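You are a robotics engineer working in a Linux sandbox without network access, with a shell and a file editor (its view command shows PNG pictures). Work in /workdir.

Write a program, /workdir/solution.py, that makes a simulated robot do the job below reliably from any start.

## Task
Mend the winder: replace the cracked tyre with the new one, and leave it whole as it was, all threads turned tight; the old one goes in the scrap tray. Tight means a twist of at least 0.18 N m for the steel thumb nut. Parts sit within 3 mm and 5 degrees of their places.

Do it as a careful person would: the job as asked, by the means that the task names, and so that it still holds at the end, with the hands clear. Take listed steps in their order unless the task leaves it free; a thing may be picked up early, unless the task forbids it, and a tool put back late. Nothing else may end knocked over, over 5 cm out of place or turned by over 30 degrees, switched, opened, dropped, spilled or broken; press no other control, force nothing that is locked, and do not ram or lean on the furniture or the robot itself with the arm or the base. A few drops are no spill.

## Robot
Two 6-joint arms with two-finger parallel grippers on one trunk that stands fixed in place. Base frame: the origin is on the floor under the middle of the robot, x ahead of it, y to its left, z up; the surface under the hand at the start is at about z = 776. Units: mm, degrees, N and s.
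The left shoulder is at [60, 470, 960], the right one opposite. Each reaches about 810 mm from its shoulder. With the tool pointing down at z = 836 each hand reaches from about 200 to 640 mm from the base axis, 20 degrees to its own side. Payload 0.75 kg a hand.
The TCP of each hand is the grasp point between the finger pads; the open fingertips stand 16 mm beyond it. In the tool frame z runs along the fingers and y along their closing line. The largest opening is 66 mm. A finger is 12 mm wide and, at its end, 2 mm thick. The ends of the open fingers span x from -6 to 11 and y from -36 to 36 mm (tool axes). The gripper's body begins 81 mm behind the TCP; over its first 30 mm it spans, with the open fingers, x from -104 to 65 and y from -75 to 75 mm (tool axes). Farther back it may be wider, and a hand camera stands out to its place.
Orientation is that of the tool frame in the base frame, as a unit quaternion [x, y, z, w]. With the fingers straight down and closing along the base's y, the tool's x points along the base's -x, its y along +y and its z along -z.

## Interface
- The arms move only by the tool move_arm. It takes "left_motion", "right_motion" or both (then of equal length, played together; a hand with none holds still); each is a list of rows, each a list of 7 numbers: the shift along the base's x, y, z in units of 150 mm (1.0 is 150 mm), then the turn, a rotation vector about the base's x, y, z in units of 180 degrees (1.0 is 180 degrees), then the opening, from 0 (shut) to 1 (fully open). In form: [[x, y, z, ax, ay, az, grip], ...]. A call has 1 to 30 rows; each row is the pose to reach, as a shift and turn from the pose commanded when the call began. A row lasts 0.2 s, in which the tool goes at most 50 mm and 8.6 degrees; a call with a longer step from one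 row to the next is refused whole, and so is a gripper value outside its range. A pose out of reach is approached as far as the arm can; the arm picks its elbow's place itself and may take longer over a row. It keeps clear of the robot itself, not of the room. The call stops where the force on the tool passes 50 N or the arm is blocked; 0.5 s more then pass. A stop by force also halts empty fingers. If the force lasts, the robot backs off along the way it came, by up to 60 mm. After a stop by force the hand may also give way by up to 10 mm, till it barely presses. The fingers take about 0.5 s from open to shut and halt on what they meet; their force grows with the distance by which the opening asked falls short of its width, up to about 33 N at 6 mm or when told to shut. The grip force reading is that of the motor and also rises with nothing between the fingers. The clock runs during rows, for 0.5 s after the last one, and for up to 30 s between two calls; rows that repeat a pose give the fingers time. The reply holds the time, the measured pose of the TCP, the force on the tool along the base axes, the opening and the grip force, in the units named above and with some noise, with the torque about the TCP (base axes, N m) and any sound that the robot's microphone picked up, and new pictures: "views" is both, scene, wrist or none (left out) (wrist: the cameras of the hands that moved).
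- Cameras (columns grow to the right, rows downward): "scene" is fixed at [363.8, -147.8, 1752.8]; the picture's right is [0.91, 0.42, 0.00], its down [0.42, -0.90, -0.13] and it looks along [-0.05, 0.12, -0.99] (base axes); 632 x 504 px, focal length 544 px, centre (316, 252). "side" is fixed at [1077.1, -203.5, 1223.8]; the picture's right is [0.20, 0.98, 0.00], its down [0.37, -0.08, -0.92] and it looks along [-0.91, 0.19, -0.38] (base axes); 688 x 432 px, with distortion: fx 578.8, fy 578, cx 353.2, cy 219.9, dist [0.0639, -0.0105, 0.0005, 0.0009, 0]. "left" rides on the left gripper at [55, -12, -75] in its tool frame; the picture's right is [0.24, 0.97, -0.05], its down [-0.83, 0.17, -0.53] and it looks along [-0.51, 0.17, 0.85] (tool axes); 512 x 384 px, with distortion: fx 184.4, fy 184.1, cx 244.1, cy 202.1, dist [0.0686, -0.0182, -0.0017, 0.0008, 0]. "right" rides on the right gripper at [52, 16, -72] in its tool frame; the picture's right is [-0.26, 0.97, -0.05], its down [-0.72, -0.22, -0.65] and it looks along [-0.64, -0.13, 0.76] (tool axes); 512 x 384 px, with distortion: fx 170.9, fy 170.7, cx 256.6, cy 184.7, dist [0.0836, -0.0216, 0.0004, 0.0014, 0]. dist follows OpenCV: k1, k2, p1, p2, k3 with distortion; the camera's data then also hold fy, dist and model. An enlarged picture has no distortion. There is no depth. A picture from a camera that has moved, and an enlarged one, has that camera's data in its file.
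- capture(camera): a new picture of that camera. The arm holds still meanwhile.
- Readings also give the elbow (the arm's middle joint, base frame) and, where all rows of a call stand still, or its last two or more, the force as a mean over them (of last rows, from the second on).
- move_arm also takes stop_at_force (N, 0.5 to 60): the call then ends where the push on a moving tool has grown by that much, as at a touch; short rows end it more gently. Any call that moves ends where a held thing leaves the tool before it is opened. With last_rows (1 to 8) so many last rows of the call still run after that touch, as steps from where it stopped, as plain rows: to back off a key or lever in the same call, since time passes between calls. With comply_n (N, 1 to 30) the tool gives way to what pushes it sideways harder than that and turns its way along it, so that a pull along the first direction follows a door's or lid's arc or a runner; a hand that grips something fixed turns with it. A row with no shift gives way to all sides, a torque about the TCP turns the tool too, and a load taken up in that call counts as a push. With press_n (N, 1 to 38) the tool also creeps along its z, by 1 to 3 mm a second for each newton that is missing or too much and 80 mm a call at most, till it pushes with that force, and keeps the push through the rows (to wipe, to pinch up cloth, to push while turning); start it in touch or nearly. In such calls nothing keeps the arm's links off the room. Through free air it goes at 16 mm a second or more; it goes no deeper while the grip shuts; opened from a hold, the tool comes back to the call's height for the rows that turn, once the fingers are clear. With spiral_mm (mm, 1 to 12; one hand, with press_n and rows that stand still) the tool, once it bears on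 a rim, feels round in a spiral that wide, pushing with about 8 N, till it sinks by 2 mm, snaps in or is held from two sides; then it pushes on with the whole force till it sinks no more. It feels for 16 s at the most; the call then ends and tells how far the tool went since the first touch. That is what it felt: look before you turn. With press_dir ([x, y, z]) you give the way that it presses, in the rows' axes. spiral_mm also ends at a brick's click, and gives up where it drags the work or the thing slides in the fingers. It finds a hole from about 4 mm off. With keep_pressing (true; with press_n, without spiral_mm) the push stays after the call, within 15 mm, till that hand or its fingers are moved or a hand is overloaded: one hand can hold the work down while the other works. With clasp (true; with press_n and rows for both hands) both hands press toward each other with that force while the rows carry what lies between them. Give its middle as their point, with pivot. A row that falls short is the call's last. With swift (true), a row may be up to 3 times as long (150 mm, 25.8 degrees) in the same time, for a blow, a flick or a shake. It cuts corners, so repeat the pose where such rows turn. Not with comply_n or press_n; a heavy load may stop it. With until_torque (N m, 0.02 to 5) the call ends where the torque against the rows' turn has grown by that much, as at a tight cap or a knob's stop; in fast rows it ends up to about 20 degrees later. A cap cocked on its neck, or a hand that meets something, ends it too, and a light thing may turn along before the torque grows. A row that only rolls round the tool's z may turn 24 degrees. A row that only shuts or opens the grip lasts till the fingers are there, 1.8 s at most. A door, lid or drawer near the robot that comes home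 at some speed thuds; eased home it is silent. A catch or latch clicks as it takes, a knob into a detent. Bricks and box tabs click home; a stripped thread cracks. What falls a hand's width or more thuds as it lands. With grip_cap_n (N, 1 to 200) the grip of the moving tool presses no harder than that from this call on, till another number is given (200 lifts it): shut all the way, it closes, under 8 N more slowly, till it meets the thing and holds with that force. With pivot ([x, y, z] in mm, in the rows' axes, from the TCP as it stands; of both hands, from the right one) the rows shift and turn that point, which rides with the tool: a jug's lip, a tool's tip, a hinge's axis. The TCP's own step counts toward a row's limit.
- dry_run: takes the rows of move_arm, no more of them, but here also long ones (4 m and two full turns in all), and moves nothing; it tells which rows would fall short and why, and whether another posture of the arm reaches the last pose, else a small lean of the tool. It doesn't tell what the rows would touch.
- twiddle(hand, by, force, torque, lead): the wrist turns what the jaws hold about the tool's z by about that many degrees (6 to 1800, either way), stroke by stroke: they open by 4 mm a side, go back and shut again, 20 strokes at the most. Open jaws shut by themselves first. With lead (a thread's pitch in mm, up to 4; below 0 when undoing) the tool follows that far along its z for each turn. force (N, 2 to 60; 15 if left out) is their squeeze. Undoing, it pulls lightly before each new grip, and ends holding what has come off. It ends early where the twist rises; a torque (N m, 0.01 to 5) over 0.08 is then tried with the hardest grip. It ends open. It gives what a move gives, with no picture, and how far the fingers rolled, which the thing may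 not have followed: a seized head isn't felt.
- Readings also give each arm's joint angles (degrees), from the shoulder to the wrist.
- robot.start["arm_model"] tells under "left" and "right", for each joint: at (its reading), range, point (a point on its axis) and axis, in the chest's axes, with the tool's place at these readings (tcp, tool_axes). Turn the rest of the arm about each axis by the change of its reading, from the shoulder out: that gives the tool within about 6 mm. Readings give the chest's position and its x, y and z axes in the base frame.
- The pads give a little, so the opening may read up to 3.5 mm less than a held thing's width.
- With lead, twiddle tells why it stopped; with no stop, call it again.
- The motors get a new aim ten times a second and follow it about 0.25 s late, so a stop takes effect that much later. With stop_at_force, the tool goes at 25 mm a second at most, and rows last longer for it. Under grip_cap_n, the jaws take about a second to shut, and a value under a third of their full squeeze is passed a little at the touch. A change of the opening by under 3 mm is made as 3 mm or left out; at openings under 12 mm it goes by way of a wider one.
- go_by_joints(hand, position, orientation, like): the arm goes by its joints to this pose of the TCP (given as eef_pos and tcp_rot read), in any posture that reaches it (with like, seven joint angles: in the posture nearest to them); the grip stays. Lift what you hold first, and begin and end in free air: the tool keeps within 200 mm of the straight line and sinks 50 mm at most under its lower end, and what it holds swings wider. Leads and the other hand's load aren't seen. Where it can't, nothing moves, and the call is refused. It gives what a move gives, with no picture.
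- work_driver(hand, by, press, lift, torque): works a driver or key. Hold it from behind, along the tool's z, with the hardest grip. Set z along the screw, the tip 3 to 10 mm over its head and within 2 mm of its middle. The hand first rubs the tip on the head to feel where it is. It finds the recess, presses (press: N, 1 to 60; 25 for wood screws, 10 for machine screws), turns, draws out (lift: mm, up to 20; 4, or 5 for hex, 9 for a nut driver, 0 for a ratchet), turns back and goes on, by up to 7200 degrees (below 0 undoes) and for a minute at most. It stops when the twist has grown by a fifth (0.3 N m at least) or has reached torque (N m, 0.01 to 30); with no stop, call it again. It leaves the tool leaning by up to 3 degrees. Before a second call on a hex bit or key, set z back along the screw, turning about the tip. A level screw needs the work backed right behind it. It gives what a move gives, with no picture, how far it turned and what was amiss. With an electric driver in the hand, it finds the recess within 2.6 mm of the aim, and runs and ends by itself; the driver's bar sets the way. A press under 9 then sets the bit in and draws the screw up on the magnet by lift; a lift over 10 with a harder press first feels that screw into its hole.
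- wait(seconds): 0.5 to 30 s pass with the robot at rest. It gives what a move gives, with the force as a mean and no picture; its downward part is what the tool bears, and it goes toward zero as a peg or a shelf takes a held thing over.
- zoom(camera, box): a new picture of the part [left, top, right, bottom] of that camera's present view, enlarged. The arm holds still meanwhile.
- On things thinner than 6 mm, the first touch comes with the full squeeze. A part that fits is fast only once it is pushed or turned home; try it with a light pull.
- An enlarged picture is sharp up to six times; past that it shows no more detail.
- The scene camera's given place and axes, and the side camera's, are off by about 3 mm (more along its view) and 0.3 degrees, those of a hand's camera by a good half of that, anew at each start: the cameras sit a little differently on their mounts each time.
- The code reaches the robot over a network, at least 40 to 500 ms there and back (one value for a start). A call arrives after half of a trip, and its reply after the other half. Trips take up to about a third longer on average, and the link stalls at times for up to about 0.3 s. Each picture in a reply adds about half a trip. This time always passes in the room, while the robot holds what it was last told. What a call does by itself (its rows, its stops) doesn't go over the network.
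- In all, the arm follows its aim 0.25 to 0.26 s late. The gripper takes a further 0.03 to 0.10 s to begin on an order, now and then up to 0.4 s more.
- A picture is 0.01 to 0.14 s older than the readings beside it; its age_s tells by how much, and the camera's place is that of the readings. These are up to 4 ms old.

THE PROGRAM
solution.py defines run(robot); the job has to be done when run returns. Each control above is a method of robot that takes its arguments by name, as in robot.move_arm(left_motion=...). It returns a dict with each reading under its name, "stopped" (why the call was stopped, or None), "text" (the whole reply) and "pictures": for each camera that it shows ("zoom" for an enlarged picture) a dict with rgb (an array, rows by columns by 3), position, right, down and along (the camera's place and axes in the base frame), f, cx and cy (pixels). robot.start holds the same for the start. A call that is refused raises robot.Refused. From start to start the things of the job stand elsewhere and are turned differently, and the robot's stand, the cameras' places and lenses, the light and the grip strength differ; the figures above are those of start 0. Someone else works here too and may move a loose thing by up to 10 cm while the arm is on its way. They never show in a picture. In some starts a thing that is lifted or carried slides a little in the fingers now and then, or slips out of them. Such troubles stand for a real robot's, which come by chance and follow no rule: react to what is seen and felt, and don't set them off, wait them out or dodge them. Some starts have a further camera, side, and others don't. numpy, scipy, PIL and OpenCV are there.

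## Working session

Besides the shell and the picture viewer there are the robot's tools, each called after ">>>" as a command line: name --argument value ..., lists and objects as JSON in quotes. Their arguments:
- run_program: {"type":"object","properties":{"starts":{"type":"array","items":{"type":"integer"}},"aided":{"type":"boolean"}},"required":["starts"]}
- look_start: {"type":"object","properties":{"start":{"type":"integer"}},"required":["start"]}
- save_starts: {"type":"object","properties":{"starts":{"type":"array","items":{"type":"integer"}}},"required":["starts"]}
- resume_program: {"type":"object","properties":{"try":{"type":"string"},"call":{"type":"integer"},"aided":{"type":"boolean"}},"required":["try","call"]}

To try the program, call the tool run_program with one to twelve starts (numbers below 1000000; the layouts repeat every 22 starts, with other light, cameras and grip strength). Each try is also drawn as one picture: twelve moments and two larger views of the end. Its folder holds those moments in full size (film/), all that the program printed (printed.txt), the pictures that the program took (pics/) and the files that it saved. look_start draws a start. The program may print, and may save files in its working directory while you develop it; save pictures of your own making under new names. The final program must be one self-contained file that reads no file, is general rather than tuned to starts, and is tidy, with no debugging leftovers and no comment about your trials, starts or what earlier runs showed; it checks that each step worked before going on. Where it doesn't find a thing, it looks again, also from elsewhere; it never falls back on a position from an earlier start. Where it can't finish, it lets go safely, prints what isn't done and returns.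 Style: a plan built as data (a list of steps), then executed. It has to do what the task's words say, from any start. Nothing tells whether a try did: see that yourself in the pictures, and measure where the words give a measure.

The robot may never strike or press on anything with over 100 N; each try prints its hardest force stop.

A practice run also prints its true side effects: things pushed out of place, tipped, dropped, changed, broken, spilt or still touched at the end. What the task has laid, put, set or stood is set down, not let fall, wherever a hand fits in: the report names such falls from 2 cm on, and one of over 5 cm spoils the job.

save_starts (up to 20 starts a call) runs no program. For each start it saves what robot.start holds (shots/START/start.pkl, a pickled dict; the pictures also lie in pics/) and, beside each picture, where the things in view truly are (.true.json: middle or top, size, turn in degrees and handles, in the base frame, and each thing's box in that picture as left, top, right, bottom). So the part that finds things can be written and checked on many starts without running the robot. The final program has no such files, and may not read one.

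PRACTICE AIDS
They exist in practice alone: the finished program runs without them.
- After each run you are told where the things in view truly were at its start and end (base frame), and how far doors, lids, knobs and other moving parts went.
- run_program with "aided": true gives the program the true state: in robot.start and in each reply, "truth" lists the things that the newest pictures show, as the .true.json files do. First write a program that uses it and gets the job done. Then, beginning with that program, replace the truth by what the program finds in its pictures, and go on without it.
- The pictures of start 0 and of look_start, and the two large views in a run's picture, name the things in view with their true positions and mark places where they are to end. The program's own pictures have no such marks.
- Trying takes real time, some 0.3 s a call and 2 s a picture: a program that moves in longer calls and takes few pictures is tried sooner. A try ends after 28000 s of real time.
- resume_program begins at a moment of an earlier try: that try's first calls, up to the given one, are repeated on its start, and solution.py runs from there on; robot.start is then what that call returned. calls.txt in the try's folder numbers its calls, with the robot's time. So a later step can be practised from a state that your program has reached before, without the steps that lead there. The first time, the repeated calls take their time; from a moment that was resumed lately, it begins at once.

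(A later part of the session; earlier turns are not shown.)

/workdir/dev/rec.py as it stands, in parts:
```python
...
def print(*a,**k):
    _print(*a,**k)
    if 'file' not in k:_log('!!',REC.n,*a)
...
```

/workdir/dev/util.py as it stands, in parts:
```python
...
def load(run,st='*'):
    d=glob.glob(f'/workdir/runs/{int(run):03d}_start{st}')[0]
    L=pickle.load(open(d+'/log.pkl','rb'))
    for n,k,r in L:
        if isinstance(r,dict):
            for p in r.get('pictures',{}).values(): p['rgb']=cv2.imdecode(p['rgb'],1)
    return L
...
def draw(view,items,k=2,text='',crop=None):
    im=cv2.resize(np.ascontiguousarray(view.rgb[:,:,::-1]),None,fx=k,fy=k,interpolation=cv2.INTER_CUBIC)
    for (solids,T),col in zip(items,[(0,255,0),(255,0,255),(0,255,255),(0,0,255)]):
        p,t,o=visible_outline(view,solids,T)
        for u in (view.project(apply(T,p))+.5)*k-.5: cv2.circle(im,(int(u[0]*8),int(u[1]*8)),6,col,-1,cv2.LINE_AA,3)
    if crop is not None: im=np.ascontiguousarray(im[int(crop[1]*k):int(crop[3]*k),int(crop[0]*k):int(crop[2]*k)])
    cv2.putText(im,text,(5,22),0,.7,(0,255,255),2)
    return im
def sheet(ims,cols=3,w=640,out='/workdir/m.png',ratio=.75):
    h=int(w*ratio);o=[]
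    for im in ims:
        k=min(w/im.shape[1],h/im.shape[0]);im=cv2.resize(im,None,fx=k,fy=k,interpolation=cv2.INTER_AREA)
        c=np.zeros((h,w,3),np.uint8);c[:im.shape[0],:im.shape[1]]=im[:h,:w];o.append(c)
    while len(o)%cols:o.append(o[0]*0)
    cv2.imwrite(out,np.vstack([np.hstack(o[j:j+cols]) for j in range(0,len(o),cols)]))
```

```bash
cd /workdir && sed -n 13,128p runs/017_start12/trace.txt | cut -c1-190
```

```text
== 1 unscrew the thumb nut call 12
  14 travel miss [ 2.6  0.9  3.7 -1.4  0.8 -0. ] r [ -2.6  -0.9 136.3] tilt [0.8 1.4] j6 0 F[-18.  -22.6  -4.4] tw -0.01 w 66.0 sp 6
  15 set_grip r [ -2.5  -0.6 136.2] tilt [0.9 1.5] j6 -0 F[-5.3 -6.6  0.2] tw 0.00 w 62.1 sp 7 0.1
  16    fit#3 calibrate_camera 0.85 n160 moved [-1.3 -2.7  3.5] [-0. -0.  0.]
  17 set_grip r [ -2.3  -0.4 136.2] tilt [0.9 1.6] j6 -0 F[5.2 8.4 4.8] tw 0.03 w 36.1 sp 6 0.1
  18    fit#4 calibrate_camera 0.86 n160 moved [-1.5 -2.8  3.9] [-0. -0.  0.]
  18 calibrate_camera mount [ 55.1  15.9 -75.4]
  19    fit#5 sight 0.91 n298 moved [-1.2 -6.9  6. ] [2.7 4.  1.1]
  19 sight err [ 0.   0.  -6.2 -4.8 -0.4 -0. ] W [418.8  -8.7 776. ] -82.4
  20 travel miss [ 0.3 -0.8  0.3 -0.2  0.5 -0.2] r [ -0.3   0.8 103.7] tilt [0.5 0.2] j6 -1 F[5.3 6.2 5.2] tw -0.02 w 36.1 sp 8
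  21 roll -118 r [-1.4 -0.8 93.9] tilt [-0.7 -0.7] j6 -120 F[-11.  -13.3  -3.8] tw 0.00 w 36.1 sp 7
  22    fit#6 sight 0.90 n366 moved [-1.1  1.1  1.1] [ 0.1  0.2 -0.3]
  22 sight err [ 0.   0.  -1.2 -5.  -0.4 -0. ] W [420.1  -7.6 782.2] -82.6
  23 roll 119 r [-1.4 -0.5 98.7] tilt [ 0.1 -0.2] j6 -1 F[3.5 3.  2.2] tw 0.02 w 36.1 sp 6
  24    fit#7 sight 0.90 n282 moved [ 0.6 -1.2  1.9] [ 0.  -0.1  0.4]
  24 sight err [ 0.   0.  -3.1 -5.  -0.4  0. ] W [418.7  -8.4 782.2] -82.2
  25 roll 121 r [-0.7 -1.4 88.8] tilt [-0.6 -0.9] j6 120 F[-11.5 -13.4  -3.1] tw -0.01 w 36.1 sp 7
  26    fit#8 sight 0.91 n199 moved [-1.1 -0.1 -2.3] [-0.3  0.3  0. ]
  26 sight err [ 0.   0.  -0.7 -5.1 -0.8 -0. ] W [419.   -6.8 782.2] -82.2
  26 calibrate table 782.2 size 1.025 mount [ 54.2  16.  -74. ]
  27 travel miss [-0.2  0.1  0.5 -0.3  0.4  0.3] r [ -0.8  -3.1 103.5] tilt [ 0.1 -0.3] j6 120 F[-1.2 -2.5 -7.1] tw 0.03 w 39.1 sp 6
  29 travel miss [-0.7  0.9  1.9 -0.1  0.3  0.1] r [  0.7  -0.9 102.1] tilt [0.3 0.1] j6 -1 F[-3.9 -5.9  1.9] tw -0.02 w 39.1 sp 5
  30    fit#9 sight 0.89 n291 moved [0.1 0.9 1.1] [ 0.2 -0.4 -0.4]
  30 sight err [ 0.   0.  -1.8 -4.9 -0.4  0. ] W [419.3  -7.2 782.2] -82.6
  31    fit#10 gauge 0.79 n76 moved [-0.1  0.  -0.6] [-0.1  0.1 -0. ]
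  31 gauge [ 0.   0.1 57.4] tilt [0.1 0.1] level 55.98
  32 settle 1 calls miss [ 0.1  0.7  1.9  0.3 -0.2 -0.2] r [ 0.5  0.1 91.4] tilt [-0.2 -0.3] j6 -2 F[14.7 17.5  2.9] tw -0.06 w 39.1 sp 6
  33 travel miss [-0.4 -0.2 -2.1 -0.  -0.1 -0.3] r [ 1.   1.  81.4] tilt [-0.1  0. ] j6 -2 F[21.3 26.2  0.3] tw -0.03 w 39.1 sp 8
  34 roll 42 r [ 1.2  0.8 80.6] tilt [0.2 0.2] j6 40 F[22.2 26.6 -1.5] tw -0.00 w 39.1 sp 9
  35    fit#11 sight 0.92 n328 moved [-0.1  0.3 -0.5] [-0.1  0.  -0.3]
  35 sight err [ 0.   0.  -1.3 -4.9 -0.5 -0. ] W [419.6  -6.9 782.2] -82.9
  36    fit#12 gauge 0.78 n76 moved [ 0.2  0.  -0. ] [-0.   0.1 -0. ]
  36 gauge [ 0.  -0.2 57.3] tilt [0.1 0. ] level 55.95
  37 settle 1 calls miss [ 0.5  0.  -0.5 -0.7  0.8  0.1] r [ 2.9  0.7 77. ] tilt [0.8 0.7] j6 38 F[ 9.6 11.   0.4] tw -0.06 w 39.1 sp 10
  38 set_grip r [ 3.3  0.  76.9] tilt [0.8 0.6] j6 38 F[18.3 22.6  6.6] tw -0.05 w 24.4 sp 10 33.6
  39 wring r [ 2.9  1.3 77.1] tilt [0.7 0.8] j6 19 F[0.4 2.2 1.1] tw -0.13 w 24.4 sp 10
  40 wring r [ 1.6  1.8 77.3] tilt [0.5 1. ] j6 -1 F[-12.9 -14.4  -2.5] tw -0.11 w 24.4 sp 10
  41 wring r [ 0.8  2.8 77.4] tilt [0.4 0.9] j6 -22 F[ 7.3 11.8 -0.1] tw -0.07 w 24.4 sp 9
  42 wring r [-0.2  3.3 77.4] tilt [0.5 0.8] j6 -41 F[12.2 14.6  3.4] tw -0.10 w 24.4 sp 10
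  43 set_grip r [ 0.8  2.2 76.9] tilt [0.9 0.6] j6 -41 F[-3.1 -3.8 -1.5] tw 0.05 w 38.4 sp 10 0.1
  44 roll 81 r [ 1.   2.9 76.4] tilt [0.9 0.8] j6 40 F[12.9 16.1  1.9] tw -0.01 w 38.4 sp 10
  45    fit#13 sight 0.92 n316 moved [0.2 0.2 1.7] [ 0.  -0.2 -0.1]
  45 sight err [ 0.   0.  -3.  -4.7 -0.4 -0. ] W [419.5  -7.1 782.2] -83.0
  46    fit#14 gauge 0.80 n76 moved [0.2 0.1 0.2] [ 0.   0.1 -0. ]
  46 gauge [ 0.2 -0.2 57.6] tilt [ 0.1 -0. ] level 56.18
  48 settle 2 calls miss [ 0.  -0.4  0.1 -0.1 -0.  -0. ] r [ 3.4  1.1 76.6] tilt [-0.   0.1] j6 38 F[-18.2 -21.6  -1.7] tw 0.01 w 38.4 sp 7
  49 set_grip r [ 3.7  0.6 76.1] tilt [-0.1 -0.2] j6 38 F[-11.7 -13.4   0.1] tw 0.06 w 23.7 sp 6 33.3
  50 wring r [ 3.3  1.8 76.1] tilt [-0.3 -0.1] j6 19 F[-20.2 -22.1  -0.3] tw -0.04 w 23.7 sp 5
  51 wring r [ 2.2  2.6 76. ] tilt [-0.   0.1] j6 -1 F[-20.  -21.   -0.1] tw -0.04 w 23.7 sp 6
  52 wring r [ 1.3  3.4 76.2] tilt [-0.  0.] j6 -21 F[0.3 0.  2.6] tw -0.03 w 23.7 sp 6
  53 wring r [-0.3  3.6 76.1] tilt [-0.1  0.1] j6 -41 F[-10.8 -10.4  -0.3] tw -0.07 w 23.7 sp 7
  54 set_grip r [-0.3  3.6 76.1] tilt [-0.1  0.1] j6 -41 F[-19.4 -20.9  -0.7] tw -0.03 w 38.6 sp 7 0.1
  55 roll 200 r [ 2.2  1.2 77.9] tilt [-0.1 -0.1] j6 159 F[-19.3 -23.6  -2.2] tw 0.01 w 38.6 sp 6
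  56    fit#15 sight 0.90 n242 moved [ 0.5 -0.7 -0.7] [0.2 0.3 0.9]
  56 sight err [ 0.   0.  -2.3 -5.1 -0.3  0. ] W [419.3  -8.  782.2] -82.1
  57    fit#16 gauge 0.82 n76 moved [ 0.1 -0.3  0.3] [ 0.2 -0.1 -0. ]
  57 gauge [-0.3 -0.2 57.9] tilt [-0.1 -0.2] level 56.47
  59 settle 2 calls miss [ 0.3  0.1 -0.6  0.2 -0.1  0.3] r [-0.6 -1.1 77.7] tilt [-0.1 -0.2] j6 158 F[ 0.  -0.9 -2.2] tw 0.00 w 38.6 sp 11
  60 set_grip r [-0.8 -1.2 79.2] tilt [-0.1 -0.2] j6 158 F[ 1.3  1.6 -0.8] tw -0.05 w 23.9 sp 11 33.5
  61 roll -320 r [-3.3 -1.8 80. ] tilt [-0.4 -0.7] j6 -161 F[-18.5 -23.4  -2.4] tw -0.04 w 23.9 sp 10
  62 set_grip r [-1.6  0.1 77.9] tilt [ 0.  -0.1] j6 -162 F[14.6 18.6  1. ] tw -0.02 w 39.1 sp 11 0.1
  63 roll 321 r [-0.7 -1.1 79.4] tilt [-0.1 -0.3] j6 159 F[13.5 17.5  1.1] tw 0.04 w 39.1 sp 10
  64    fit#17 sight 0.90 n231 moved [ 0.6 -1.2  1.6] [ 0.  -0.  -0.8]
  64 sight err [ 0.   0.  -3.9 -5.1 -0.3  0. ] W [418.1  -8.9 782.2] -82.9
  65    fit#18 gauge 0.82 n76 moved [ 0.  -0.1 -0. ] [ 0.3 -0.2  0. ]
  65 gauge [-0.1 -0.  58.6] tilt [-0.2 -0.3] level 57.18
  72 settle 7 calls miss [-0.2  0.1  0.5  0.5 -0.4 -0.2] r [-0.1 -1.  77.3] tilt [-0.4 -0.5] j6 158 F[10.  12.  -0.1] tw -0.01 w 39.1 sp 10
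  73 set_grip r [-0.3 -0.7 77.3] tilt [-0.5 -0.4] j6 158 F[13.8 16.7  0. ] tw 0.01 w 24.4 sp 10 32.9
  74 roll -319 r [-2.  -1.3 78.3] tilt [-0.6 -0.9] j6 -161 F[ 8.7 11.1  0.2] tw -0.07 w 24.4 sp 10
  75 set_grip r [-0.6  0.4 78.1] tilt [-0.2 -0.4] j6 -162 F[13.7 17.9  0.3] tw -0.06 w 38.4 sp 10 0.1
  76 roll 321 r [-0.9 -0.4 75.4] tilt [-0.5 -0.6] j6 159 F[18.4 23.1  0.8] tw -0.03 w 38.4 sp 10
  77    fit#19 sight 0.88 n224 moved [ 1.1 -1.4 -0.5] [-0.1  0.   1.2]
  77 sight err [ 0.   0.  -3.4 -5.1 -0.4 -0. ] W [416.9 -10.1 782.2] -81.7
  78    fit#20 gauge 0.84 n76 moved [ 0.1 -0.2 -0. ] [ 0.2 -0.1 -0. ]
  78 gauge [-0.2 -0.1 59.3] tilt [-0.1 -0.2] level 57.84
  83 settle 5 calls miss [-0.  -0.8 -1.8 -0.2  0.2 -0.3] r [-0.3 -0.2 80.3] tilt [0.2 0.2] j6 158 F[ -9.4 -11.9  -4.4] tw -0.05 w 38.4 sp 14
  84 set_grip r [-0.1  0.3 80.2] tilt [0.3 0.5] j6 158 F[19.2 21.9  5.2] tw -0.05 w 23.7 sp 14 32.9
  85 roll -320 r [ 0.2  0.1 80.9] tilt [0.3 0.2] j6 -162 F[15.8 20.9  5.4] tw -0.05 w 23.7 sp 13
  86 set_grip r [-0.1 -0.5 82.1] tilt [0.2 0.2] j6 -162 F[-11.  -13.6  -4.5] tw -0.01 w 38.9 sp 13 0.1
  87 roll 322 r [-0.2 -0.5 76.8] tilt [0.3 0.2] j6 160 F[ 6.2  7.7 -2.5] tw 0.00 w 38.9 sp 15
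  88    fit#21 sight 0.89 n231 moved [ 0.4 -0.3 -1.3] [ 0.  -0.1 -0.4]
  88 sight err [ 0.   0.  -2.1 -5.  -0.3  0. ] W [416.5 -10.6 782.2] -82.1
  89    fit#22 gauge 0.84 n76 moved [ 0.1 -0.2  0.1] [ 0.1 -0.1  0. ]
  89 gauge [-0.2 -0.1 60.1] tilt [-0.1 -0.1] level 58.66
  90 settle 1 calls miss [ 0.3 -0.1 -1.2  0.2 -0.1 -0.1] r [-0.6 -0.8 80.5] tilt [-0.1 -0.2] j6 158 F[-5.4 -6.3 -3.1] tw -0.03 w 38.9 sp 14
  91 set_grip r [-0.3 -0.6 80.4] tilt [-0.1  0. ] j6 158 F[18.9 22.8  4.5] tw -0.06 w 24.2 sp 14 32.8
  92 roll -319 r [-2.1 -1.7 80.9] tilt [-0.4 -0.5] j6 -161 F[15.6 18.7  6.3] tw -0.06 w 24.2 sp 14
  93 set_grip r [-1.1 -0.4 81. ] tilt [-0.2 -0.1] j6 -162 F[ 6.2  9.3 -0.5] tw -0.04 w 39.1 sp 14 0.0
  94 roll 321 r [ 0.1 -0.8 83.2] tilt [-0.1  0.1] j6 159 F[-11.7 -14.   -4.1] tw -0.01 w 39.1 sp 14
  95    fit#23 sight 0.90 n242 moved [ 1.6 -1.8 -0.4] [-0.   0.1  0.2]
  95 sight err [ 0.   0.  -1.6 -5.1 -0.4  0. ] W [415.  -12.4 782.2] -81.9
  96    fit#24 gauge 0.85 n76 moved [ 0.2 -0.3  0.2] [ 0.2 -0.   0. ]
  96 gauge [-0.3 -0.2 61. ] tilt [-0.  -0.2] level 59.52
 101 settle 5 calls miss [-0.2 -0.9 -0.6  0.4 -0.4 -0. ] r [-0.1 -0.1 80.8] tilt [-0.4 -0.4] j6 158 F[7.4 9.8 0.1] tw -0.05 w 39.1 sp 14
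 102 set_grip r [-0.1 -0.2 80.8] tilt [-0.4 -0.4] j6 158 F[-18.1 -19.5  -4.1] tw 0.01 w 24.4 sp 14 33.1
 103 roll -319 r [-0.8  0.  81.8] tilt [-0.4 -0.3] j6 -161 F[-20.4 -24.3  -4.2] tw -0.07 w 24.2 sp 14
 104 set_grip r [ 0.6  0.1 85. ] tilt [-0.2 -0.1] j6 -162 F[-5.9 -6.9 -2.6] tw -0.01 w 38.2 sp 14 0.0
 105 roll 321 r [ 1.5 -0.6 83. ] tilt [-0.3 -0. ] j6 159 F[-0.9 -1.4 -1.3] tw -0.02 w 38.2 sp 14
 106    fit#25 sight 0.90 n233 moved [-0.2  0.3  0.5] [ 0. -0.  0.]
 106 sight err [ 0.   0.  -2.2 -5.1 -0.3  0. ] W [415.2 -12.2 782.2] -81.8
 107    fit#26 gauge 0.83 n76 moved [ 0.1 -0.2  0.1] [ 0.2 -0.2  0. ]
 107 gauge [-0.2 -0.1 61.8] tilt [-0.2 -0.2] level 60.32
 108 settle 1 calls miss [-0.6  0.3 -0.6  0.3 -0.5  0.2] r [ 0.3 -1.3 81.6] tilt [-0.5 -0.3] j6 158 F[14.5 16.   2.1] tw -0.03 w 38.2 sp 14
 109 set_grip r [-0.9 -1.9 79. ] tilt [-0.5 -0.5] j6 158 F[19.4 22.9  3.9] tw -0.07 w 23.9 sp 15 33.3
 110 roll -320 r [-2.4 -0.6 84.1] tilt [-0.5 -0.5] j6 -162 F[4.4 4.6 1. ] tw -0.03 w 23.9 sp 14
 111 set_grip r [-1.7 -0.3 82.1] tilt [-0.2 -0.3] j6 -162 F[ 4.4  5.7 -0.8] tw -0.04 w 39.1 sp 15 0.1
 112 roll 322 r [-2.7 -1.2 81.5] tilt [-0.5 -0.6] j6 159 F[-8.6 -9.6 -3.9] tw 0.04 w 39.1 sp 15
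 113    fit#27 sight 0.90 n226 moved [ 2.3 -3.2 -0. ] [ 0.1 -0.  -0.1]
 113 sight err [ 0.   0.  -2.2 -5.1 -0.3  0. ] W [412.3 -15.2 782.2] -81.9
 114    fit#28 gauge 0.26 n76 moved [-2.7  0.8 -2. ] [0.1 0.1 0. ]
 114 gauge [ 0.4  2.9 60.5] tilt [ 0.1 -0.1] level 59.03
!! 114 unscrew the thumb nut: the thumb nut is not on the stud
   cpu 5
   truth table bobbin winder [411.0, 2.0, 813.0] -82.0 0
   truth steel thumb nut [419.0, -54.0, 824.0] -123.0 43
== 2 lay the thumb nut aside call 114
```

```bash
cd /workdir && grep -n " gauge \[\|roll -3\|creep\|^!!\|truth\|inspect_load in" runs/017_start15/trace.txt | head -32 | cut -c1-170; echo; grep -n " gauge \[\|roll -3\|creep\|^!!\|truth\|inspect_load in\|^==" runs/017_start0/trace.txt | head -44 | cut -c1-170
```

```text
8:   truth table bobbin winder [476.0, 76.0, 804.0] -85.0 0
9:   truth new tyre [582.0, 181.0, 785.0] 131.0 0
10:   truth brass clamp disc [477.0, 64.0, 824.0] -85.0 0
11:   truth steel thumb nut [477.0, 64.0, 835.0] -85.0 0
12:   truth cracked tyre [477.0, 64.0, 815.0] -85.0 0
38:  30 gauge [ 0.1 -0.1 55.2] tilt [ 0.2 -0.1] level 55.72
45:  35 gauge [ 0.2 -0.  55.3] tilt [ 0.3 -0.2] level 55.89
57:  46 gauge [-0.3  0.  55.3] tilt [-0.1  0. ] level 55.87
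60:  51 roll -319 l [-2.4  2.8 74.3] tilt [-1.   0.7] j6 158 F[-0.3  1.5  4. ] tw -0.07 w 22.7 sp 19
66:  55 gauge [-0.3  0.  56.3] tilt [-0.1  0.1] level 56.86
69:  58 roll -319 l [-1.6  2.3 75.8] tilt [-0.   0.2] j6 158 F[ 9.4 -7.3 -0.2] tw -0.05 w 22.9 sp 24
75:  62 gauge [-0.2 -0.1 57.1] tilt [-0.1  0.1] level 57.70
78:  66 roll -319 l [-1.2  0.6 75.7] tilt [-0.3  0.3] j6 158 F[-11.8  10.4   0.1] tw -0.03 w 22.7 sp 23
84:  70 gauge [-0.3 -0.1 57.9] tilt [-0.   0.1] level 58.53
87:  75 roll -319 l [-0.1  0.2 79.5] tilt [-0.4  0.2] j6 158 F[-1.7  1.3  2.1] tw -0.07 w 22.4 sp 22
93:  79 gauge [-0.3  0.  58.7] tilt [-0.  0.] level 59.33
96:  85 roll -319 l [-1.8  2.7 78.7] tilt [-1.1  0.5] j6 158 F[11.3 -8.7  3.6] tw -0.04 w 23.1 sp 23
102:  89 gauge [-0.3  0.  59.6] tilt [-0.1  0.1] level 60.21
105:  93 roll -319 l [-1.6  2.6 79.4] tilt [-0.3  0.5] j6 158 F[ 1.9 -0.8  3.9] tw -0.09 w 22.7 sp 27
111:  97 gauge [-0.3  0.  60.4] tilt [-0.  0.] level 61.02
114: 101 roll -319 l [-0.1 -0.5 81. ] tilt [-0.4 -0. ] j6 158 F[ 15.6 -15.3   1. ] tw -0.04 w 22.4 sp 26
120: 105 gauge [-0.2 -2.7 61.1] tilt [-0.1  0. ] level 61.73
124:!! 108 unscrew the thumb nut: the fingers missed the thumb nut
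130: 113 gauge [-2.8  0.6 57.9] tilt [-0.1  0. ] level 58.46
137: 118 gauge [ 0.7 -0.6 62.1] tilt [0.  0.1] level 62.73
141:!! 124 unscrew the thumb nut: the fingers missed the thumb nut
147: 128 gauge [-2.3  0.5 59. ] tilt [ 0. -0.] level 59.57
154: 133 gauge [ 0.   0.  61.7] tilt [0. 0.] level 62.30
158:!! 138 unscrew the thumb nut: the fingers missed the thumb nut
164: 142 gauge [-2.1  1.7 58.3] tilt [ 0.  -0.1] level 58.87
171: 147 gauge [ 1.3 -0.9 62.3] tilt [-0.1 -0. ] level 62.94
175:!! 151 unscrew the thumb nut: the fingers missed the thumb nut

1:== 0 find the winder, the tray and the new tyre call 0
8:   truth table bobbin winder [397.0, -50.0, 808.0] -40.0 0
9:   truth new tyre [471.0, -271.0, 789.0] 9.0 0
10:   truth brass clamp disc [406.0, -57.0, 829.0] -40.0 0
11:   truth steel thumb nut [406.0, -57.0, 840.0] -40.0 0
12:   truth cracked tyre [406.0, -57.0, 819.0] -40.0 0
13:== 1 unscrew the thumb nut call 11
37:  29 gauge [-0.1  0.  56.7] tilt [-0.1  0. ] level 56.36
44:  34 gauge [ 0.1  0.1 56.5] tilt [0.2 0.2] level 56.20
56:  46 gauge [ 0.2 -0.6 56.4] tilt [-0.  -0.2] level 56.08
59:  49 roll -319 r [-0.5 -0.9 76.2] tilt [0.  0.1] j6 -162 F[-0.1  2.3  1.5] tw -0.09 w 23.8 sp 60
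65:  53 gauge [ 0.1 -0.5 57.3] tilt [ 0.  -0.1] level 56.98
68:  58 roll -319 r [-0.7 -1.1 77. ] tilt [-0.2 -0.2] j6 -161 F[-0.5 -0.7  2.4] tw -0.08 w 23.1 sp 59
74:  62 gauge [ 0.2 -0.6 58.1] tilt [-0.  -0.1] level 57.75
77:  68 roll -319 r [-0.6 -0.6 77.5] tilt [ 0.3 -0.5] j6 -161 F[10.9 11.4  3.2] tw -0.07 w 23.1 sp 59
83:  72 gauge [ 0.  -0.4 59.1] tilt [-0.2 -0.2] level 58.76
86:  75 roll -319 r [-1.5 -1.6 79.8] tilt [-0.6 -0.6] j6 -161 F[-2.2 -1.8  1.7] tw -0.11 w 23.8 sp 59
92:  79 gauge [ 0.2 -0.6 60. ] tilt [-0.1 -0.1] level 59.60
95:  82 roll -320 r [-0.1 -0.8 80.1] tilt [-0.1 -0.5] j6 -161 F[4.3 3.9 3.3] tw -0.09 w 23.1 sp 59
101:  86 gauge [ 0.1 -0.5 60.8] tilt [-0.1 -0.2] level 60.42
104:  90 roll -319 r [-2.9 -2.  79.8] tilt [-1.1 -1.1] j6 -161 F[5.4 6.2 4.5] tw -0.08 w 23.1 sp 59
110:  94 gauge [ 0.2 -0.6 61.6] tilt [-0.1 -0.1] level 61.26
113:  98 roll -319 r [-0.2 -0.6 81.6] tilt [-0.1  0.1] j6 -161 F[2.  2.3 2. ] tw -0.07 w 23.8 sp 63
119: 102 gauge [ 0.  -0.5 62.4] tilt [-0.1 -0.2] level 62.06
122: 108 roll -319 r [-0.6 -0.6 82.8] tilt [ 0.1 -0.2] j6 -161 F[ -9.1 -10.8   0.5] tw -0.06 w 23.1 sp 63
123: 113 creep 5 calls left 0.4 r [-0.7 -0.9 88.4] tilt [-0.  -0.2] j6 -162 F[-0.5 -0.5 -7.9] tw -0.00 w 23.1 sp 62
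127: 115 inspect_load in hand [ 0.4 -0.3 19.5] [-0.6  0.2] [-0.7 -0.  69. ] tilt [-0.1  0.3]
130:   truth table bobbin winder [393.0, -53.0, 808.0] -41.0 0
131:   truth steel thumb nut [402.0, -60.0, 856.0] 79.0 1
132:== 2 lay the thumb nut aside call 116
137: 122 inspect_load in hand [ 0.2 -0.3 19.6] [0.4 0.1] [-67.3 -63.9  27.3] tilt [-0.7 -1.1]
139: 130 creep 7 calls left 11.8 r [-64.9 -63.7  17.8] tilt [0.1 0.3] j6 -4 F[2.9 4.2 9.4] tw 0.01 w 23.1 sp 164
144:   truth table bobbin winder [393.0, -53.0, 808.0] -41.0 0
145:   truth steel thumb nut [336.0, -125.0, 782.0] -79.0 0
146:== 3 lay the clamp disc aside call 134
163: 153 creep 6 calls left -1.7 r [ 3.5  1.2 73. ] tilt [-0.3 -0.3] j6 29 F[-1.1 -2.2 -8.9] tw 0.02 w 35.0 sp 61
167: 155 inspect_load in hand [ 3.8  0.1 17.2] [0.5 0.2] [-0.6  0.1 56.4] tilt [-0.4  0.3]
168: 161 creep 6 calls left -0.2 r [ 3.2  2.2 85.5] tilt [-0.4 -0.3] j6 30 F[ 0.6 -0.9 -8.4] tw 0.01 w 35.0 sp 58
174: 167 inspect_load in hand [ 3.3 -0.  18. ] [1.1 0.1] [ -24.3 -132.1   26.2] tilt [ 0.2 -0.5]
176: 174 creep 6 calls left 12.2 r [ -24.9 -128.4   16.5] tilt [ 0.2 -1.1] j6 -63 F[-5.  -4.2 11.8] tw -0.13 w 35.0 sp 179
181:   truth table bobbin winder [393.0, -53.0, 808.0] -41.0 0
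182:   truth brass clamp disc [378.0, -192.0, 780.0] 45.0 0
183:== 4 put the cracked tyre in the scrap tray call 178
210: 205 creep 5 calls left -0.1 l [-1.2  1.5 63.1] tilt [  8.4 -13. ] j6 -2 F[ 0.5 -0.5 -6.4] tw -0.06 w 44.6 sp 26
```

View /workdir/runs/017_start15/film.png

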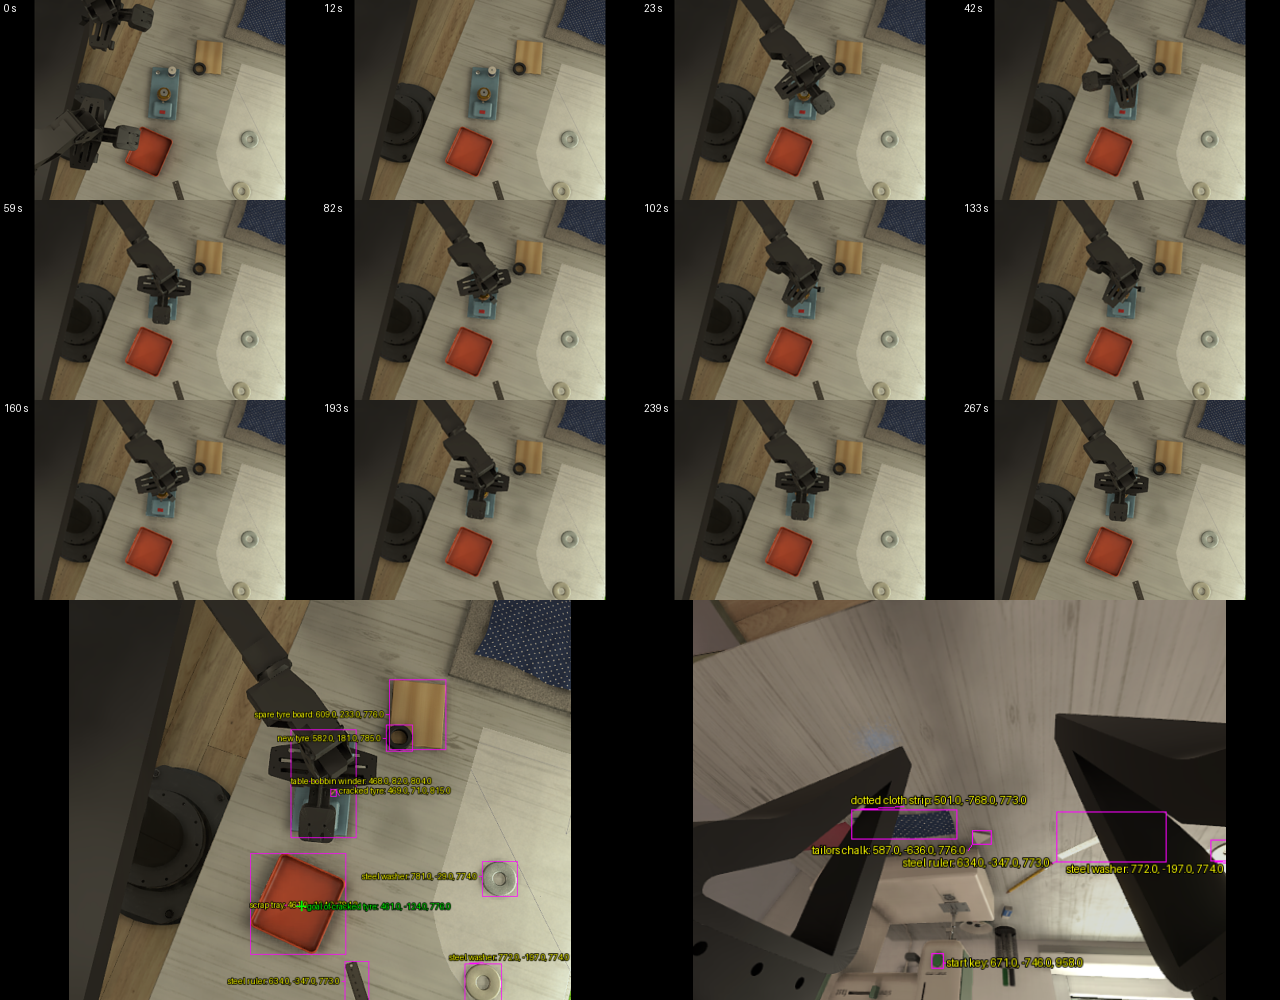

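```bash
cd /workdir && cat > dev/fv.py <<'E'
# fv.py run fit# fit# ... : draws recorded fits
import sys;sys.path.insert(0,'/workdir/dev')
from util import *
import util
def solid(t):
    s=object.__new__(getattr(util,t[0]));s.__dict__.update(t[1]);return s
_C={}
def fits(run):
    if run not in _C:_C[run]=pickle.load(open(f'/workdir/runs/{run}/fits.pkl','rb'))
    return _C[run]
def getfit(run,i):
    f=dict(fits(run)[i]);v=object.__new__(View);v.__dict__.update(f['view']);v.rgb=cv2.imdecode(v.png,1)
    v.smooth=cv2.GaussianBlur(v.rgb.astype(np.float32),(0,0),.8);v.screens=[(solid(s),w) for s,w in v.screens]
    f['view']=v;f['solids']=[solid(s) for s in f['solids']];return f
if __name__=='__main__':
    ims=[];raw=False
    for a in sys.argv[1:]:
        if a=='raw':raw=not raw
        elif 'start' in a:run=a
        else:
            f=getfit(run,int(a));ims.append(draw(f['view'],[] if raw else [(f['solids'],f['pose'])],2,f"{run} #{a} {f['who']} {f['support']:.2f}"))
    c=1 if len(ims)==1 else 2 if len(ims)<5 else 3 if len(ims)<10 else 4
    sheet(ims,c,min(1000,1500//c))
E
grep -n "gauge 0" runs/017_start15/trace.txt | cut -c1-60; grep -n "gauge 0" runs/017_start0/trace.txt | head -12| cut -c1-60;  python3 dev/fv.py raw 017_start12 26 28 017_start15 26 28 017_start0 26 28
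```

```text
37:  30    fit#10 gauge 0.75 n76 moved [ 0.1  0.1 -0.9] [0.1
44:  35    fit#12 gauge 0.78 n76 moved [0.  0.2 0.2] [ 0.2  
56:  46    fit#14 gauge 0.82 n76 moved [-0.1 -0.3 -0. ] [-0.
65:  55    fit#16 gauge 0.81 n76 moved [-0.1 -0.3  0.3] [-0.
74:  62    fit#18 gauge 0.82 n76 moved [ 0.1 -0.2  0.1] [-0.
83:  70    fit#20 gauge 0.82 n76 moved [ 0.1 -0.3  0.1] [-0.
92:  79    fit#22 gauge 0.81 n76 moved [-0.1 -0.3  0.1] [-0.
101:  89    fit#24 gauge 0.83 n76 moved [-0.1 -0.3  0.2] [-0
110:  97    fit#26 gauge 0.82 n76 moved [-0.  -0.3  0.1] [-0
119: 105    fit#28 gauge 0.34 n76 moved [ 2.7 -0.4  0. ] [-0
129: 113    fit#30 gauge 0.32 n76 moved [-0.9 -2.8 -3.3] [-0
136: 118    fit#32 gauge 0.34 n76 moved [0.7 0.6 1. ] [-0.1 
146: 128    fit#34 gauge 0.36 n76 moved [-0.7 -2.3 -2.2] [0.
153: 133    fit#36 gauge 0.36 n76 moved [-0.   0.   0.6] [-0
163: 142    fit#38 gauge 0.34 n76 moved [-1.9 -2.  -2.9] [ 0
170: 147    fit#40 gauge 0.36 n76 moved [1.  1.2 1.2] [ 0.  
180: 155    fit#42 gauge 0.34 n76 moved [-1.7 -2.2 -2.8] [-0
187: 161    fit#44 gauge 0.35 n69 moved [ 1.7 -2.4  1. ] [0.
36:  29    fit#10 gauge 0.76 n76 moved [-0.1 -0.  -0.2] [-0.
43:  34    fit#12 gauge 0.75 n76 moved [ 0.1  0.1 -0.2] [-0.
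55:  46    fit#14 gauge 0.69 n76 moved [ 0.6 -0.3 -0.1] [ 0.
64:  53    fit#16 gauge 0.70 n76 moved [ 0.4 -0.3  0.2] [0.1
73:  62    fit#18 gauge 0.72 n76 moved [ 0.6 -0.3  0.1] [ 0.
82:  72    fit#20 gauge 0.75 n76 moved [ 0.3 -0.3  0.3] [ 0.
91:  79    fit#22 gauge 0.73 n76 moved [ 0.5 -0.3  0.1] [ 0.
100:  86    fit#24 gauge 0.73 n76 moved [ 0.4 -0.3  0.1] [ 0
109:  94    fit#26 gauge 0.74 n76 moved [ 0.5 -0.3  0.1] [ 0
118: 102    fit#28 gauge 0.75 n76 moved [ 0.4 -0.4  0.1] [ 0
275: 278    fit#62 gauge 0.67 n136 moved [-0.1  0.3 -1.1] [-
319: 329    fit#74 gauge 0.74 n113 moved [-0.4  0.4 -0.2] [-
```

View /workdir/m.png

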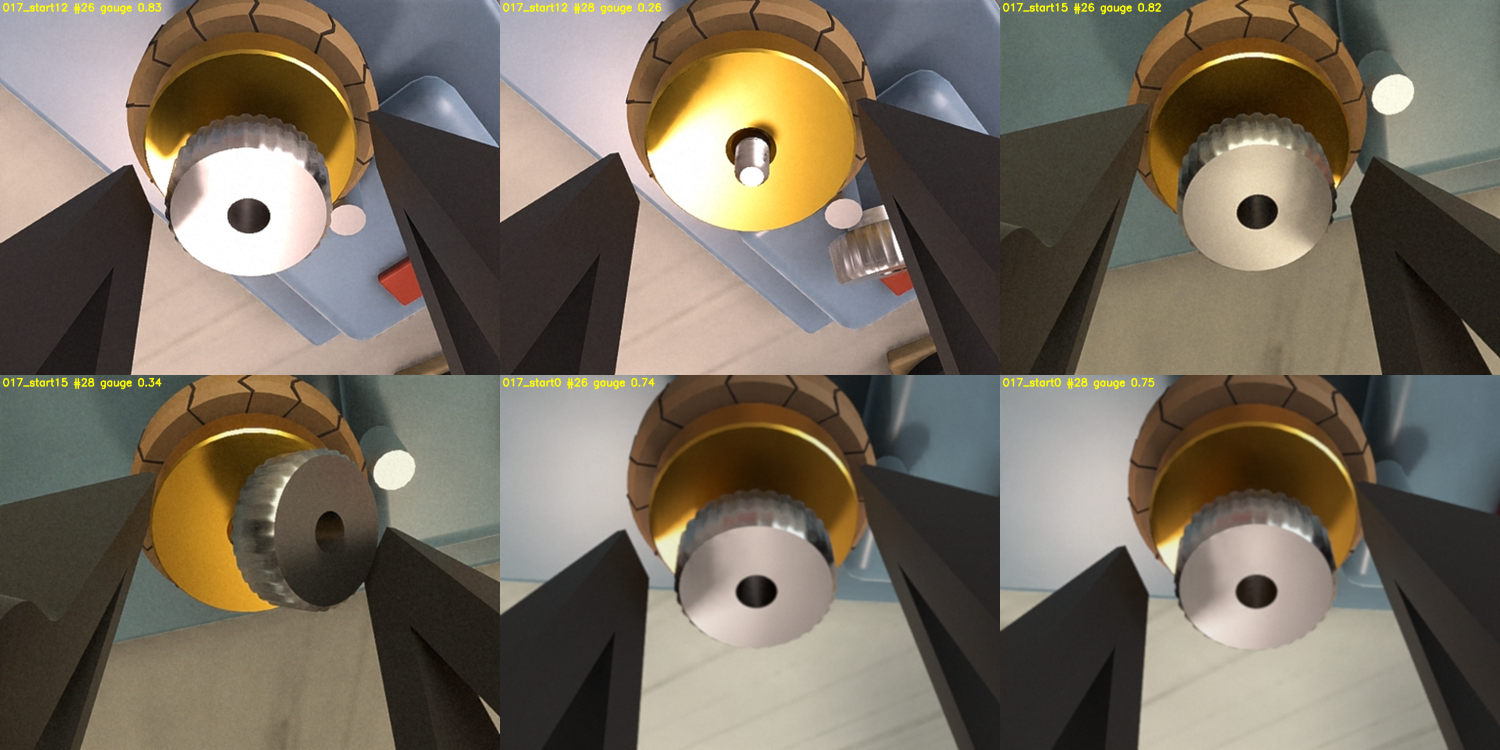

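```bash
cd /workdir && sed -n 108,124p runs/017_start15/trace.txt | cut -c1-170; python3 - <<'E'
import pickle
for run,rg in (('017_start15',range(95,108)),('017_start12',range(105,116))):
    L=pickle.load(open(f'/workdir/runs/{run}/log.pkl','rb'))
    for i in rg:
        n,k,r=L[i]
        t=[(x['name'],x.get('centre'),x.get('tilt')) for x in r.get('truth') or [] if 'nut' in x['name'] or 'disc' in x['name']]
        print(i,n,r.get('clock'),t)
    print(L[rg[6]][2]['text'][:1500])
E
```

```text
  96    fit#25 sight 0.80 n309 moved [-1.3 -1.  -0. ] [-0.  -0.1 -0.4]
  96 sight err [ 0.   0.  -0.8  2.2  0.2 -0. ] W [470.   71.6 772.2] -84.1
  97    fit#26 gauge 0.82 n76 moved [-0.  -0.3  0.1] [-0. -0. -0.]
  97 gauge [-0.3  0.  60.4] tilt [-0.  0.] level 61.02
  99 settle 2 calls miss [ 0.3 -0.2  1.3 -0.5 -0.4 -0.1] l [-1.2  0.6 78.3] tilt [-0.4  0.5] j6 -161 F[ 8.4 -8.8 -0.1] tw -0.01 w 37.6 sp 27
 100 set_grip l [-2.4  0.8 78.6] tilt [-0.6  0.5] j6 -161 F[-24.2  22.4  -5.4] tw -0.03 w 22.4 sp 27 33.3
 101 roll -319 l [-0.1 -0.5 81. ] tilt [-0.4 -0. ] j6 158 F[ 15.6 -15.3   1. ] tw -0.04 w 22.4 sp 26
 102 set_grip l [-0.9 -1.2 81.3] tilt [-0.6 -0.1] j6 159 F[ 5.3 -6.9 -0.8] tw -0.00 w 37.4 sp 26 0.0
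 103 roll 318 l [-0.5 -1.3 80.4] tilt [-0.4 -0.3] j6 -160 F[ 15.5 -14.5   0.3] tw 0.02 w 37.4 sp 26
 104    fit#27 sight 0.79 n308 moved [ 0.2 -1.9  0. ] [-0.2  0.2 -0.7]
 104 sight err [ 0.   0.  -0.8  2.5  0.3 -0. ] W [468.3  71.5 772.2] -84.7
 105    fit#28 gauge 0.34 n76 moved [ 2.7 -0.4  0. ] [-0.  -0.1  0. ]
 105 gauge [-0.2 -2.7 61.1] tilt [-0.1  0. ] level 61.73
 106 settle 1 calls miss [-0.2  0.2 -0.1 -0.6 -0.5 -0.1] l [-0.7  0.2 80.4] tilt [-0.5  0.6] j6 -161 F[ 4.  -2.7 -1.5] tw -0.02 w 37.4 sp 26
 107 set_grip l [-1.3  0.6 80.4] tilt [-0.7  0.9] j6 -161 F[-2.3  3.   0.1] tw -0.04 w 18.7 sp 26 33.2
 108 set_grip l [-1.8  0.1 80.4] tilt [-0.8  0.7] j6 -161 F[ 14.6 -13.7   0.8] tw -0.01 w 37.8 sp 26 0.1
!! 108 unscrew the thumb nut: the fingers missed the thumb nut
95 move_arm 165.7 [('brass clamp disc', [470.0, 70.0, 824.0], 0), ('steel thumb nut', [470.0, 70.0, 840.0], 0)]
96 capture None [('brass clamp disc', [470.0, 70.0, 824.0], 0), ('steel thumb nut', [470.0, 70.0, 840.0], 0)]
97 zoom None [('brass clamp disc', [470.0, 70.0, 824.0], 0), ('steel thumb nut', [470.0, 70.0, 840.0], 0)]
98 go_by_joints 168.5 [('brass clamp disc', [470.0, 70.0, 824.0], 0), ('steel thumb nut', [470.0, 70.0, 840.0], 0)]
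99 go_by_joints 169.7 [('brass clamp disc', [470.0, 70.0, 824.0], 0), ('steel thumb nut', [470.0, 70.0, 840.0], 0)]
100 move_arm 171.3 [('brass clamp disc', [469.0, 71.0, 824.0], 0), ('steel thumb nut', [469.0, 71.0, 840.0], 0)]
101 move_arm 175.3 [('brass clamp disc', [469.0, 71.0, 824.0], 0), ('steel thumb nut', [470.0, 68.0, 843.0], 1)]
102 move_arm 176.8 [('brass clamp disc', [469.0, 71.0, 824.0], 0), ('steel thumb nut', [473.0, 63.0, 838.0], 44)]
103 move_arm 180.9 [('brass clamp disc', [469.0, 71.0, 824.0], 0), ('steel thumb nut', [472.0, 63.0, 838.0], 44)]
104 capture None [('brass clamp disc', [469.0, 71.0, 824.0], 0), ('steel thumb nut', [472.0, 63.0, 838.0], 44)]
105 zoom None [('brass clamp disc', [469.0, 71.0, 824.0], 0), ('steel thumb nut', [472.0, 63.0, 838.0], 44)]
106 go_by_joints 183.7 [('brass clamp disc', [469.0, 71.0, 824.0], 0), ('steel thumb nut', [472.0, 63.0, 838.0], 44)]
107 move_arm 185.2 [('brass clamp disc', [469.0, 71.0, 824.0], 0), ('steel thumb nut', [478.0, 68.0, 853.0], 93)]
clock: 175.3
left_eef_pos: [469.9, 71.1, 854.0]
left_tcp_rot: [0.844, -0.536, -0.005, 0.021]
left_ft_force: [15.6, -15.3, 1.0]
left_torque: [0.16, 0.26, -0.03]
left_grip_width: 22.4
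left_finger_force: 33.0
left_joint angles: [43.4, 52.8, 0.0, 45.0, 2.4, 82.3, 158.2]
left_elbow: [260.1, 281.1, 1094.0]
right_eef_pos: [299.7, -517.2, 999.8]
right_tcp_rot: [0.097, 0.995, 0.0, -0.004]
right_ft_force: [-6.0, 2.9, -1.8]
right_torque: [0.09, 0.32, -0.05]
right_grip_width: 66.0
right_finger_force: 0.1
right_joint angles: [-11.1, -20.2, 0.0, 122.3, 0.0, 78.4, -0.1]
right_elbow: [13.2, -461.0, 1262.1]
left joints allow a turn about the tool's z of: [330.0, -10.0]
chest position: [0.1, -0.0, 960.0]
chest axes: [[1.0, 0.0, 0.0], [0.0, 1.0, 0.0], [0.0, 0.0, 1.0]]
105 move_arm 178.5 [('brass clamp disc', [415.0, -7.0, 835.0], 0), ('steel thumb nut', [415.0, -7.0, 851.0], 0)]
106 capture None [('brass clamp disc', [415.0, -7.0, 835.0], 0), ('steel thumb nut', [415.0, -7.0, 851.0], 0)]
107 zoom None [('brass clamp disc', [415.0, -7.0, 835.0], 0), ('steel thumb nut', [415.0, -7.0, 851.0], 0)]
108 go_by_joints 181.4 [('brass clamp disc', [415.0, -7.0, 835.0], 0), ('steel thumb nut', [415.0, -7.0, 851.0], 0)]
109 move_arm 182.9 [('brass clamp disc', [415.0, -7.0, 835.0], 0), ('steel thumb nut', [415.0, -7.0, 851.0], 0)]
110 move_arm 187.1 [('brass clamp disc', [412.0, -10.0, 835.0], 0), ('steel thumb nut', [415.0, -7.0, 856.0], 1)]
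111 move_arm 188.8 [('brass clamp disc', [412.0, -10.0, 835.0], 0), ('steel thumb nut', [418.0, -1.0, 849.0], 38)]
112 move_arm 192.8 [('brass clamp disc', [412.0, -10.0, 835.0], 0), ('steel thumb nut', [419.0, -54.0, 824.0], 43)]
113 capture None [('brass clamp disc', [412.0, -10.0, 835.0], 0), ('steel thumb nut', [419.0, -54.0, 824.0], 43)]
114 zoom None [('brass clamp disc', [412.0, -10.0, 835.0], 0), ('steel thumb nut', [419.0, -54.0, 824.0], 43)]
115 move_arm 195.9 [('brass clamp disc', [412.0, -10.0, 835.0], 0), ('steel thumb nut', [419.0, -54.0, 824.0], 43)]
clock: 188.8
left_eef_pos: [300.9, 518.9, 1000.1]
left_tcp_rot: [-0.098, 0.995, 0.001, -0.002]
left_ft_force: [-0.3, -1.3, 4.3]
left_mean force: [-0.45, -0.93, 4.73]
left_torque: [-0.06, 0.25, 0.05]
left_grip_width: 66.0
left_finger_force: 0.0
left_joint angles: [-11.3, -20.0, 0.0, 122.1, -0.2, 78.3, -0.1]
left_elbow: [14.0, 460.8, 1262.0]
right_eef_pos: [413.5, -12.5, 866.5]
right_tcp_rot: [0.959, 0.28, -0.031, -0.032]
right_ft_force: [4.4, 5.7, -0.8]
right_mean force: [6.13, 8.18, -0.24]
right_torque: [0.29, -0.09, -0.05]
right_grip_width: 39.1
right_finger_force: 0.1
right_joint angles: [50.6, 55.7, 0.0, 37.1, 5.0, 88.1, -162.2]
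right_elbow: [239.1, -252.8, 1079.9]
right joints allow a turn about the tool's z of: [330.0, -10.0]
chest position: [-0.1, -0.1, 959.9]
chest axes: [[1.0, 0.0, 0.0], [0.0, 1.0, 0.0], [0.0, 0.0, 1.0]]
```

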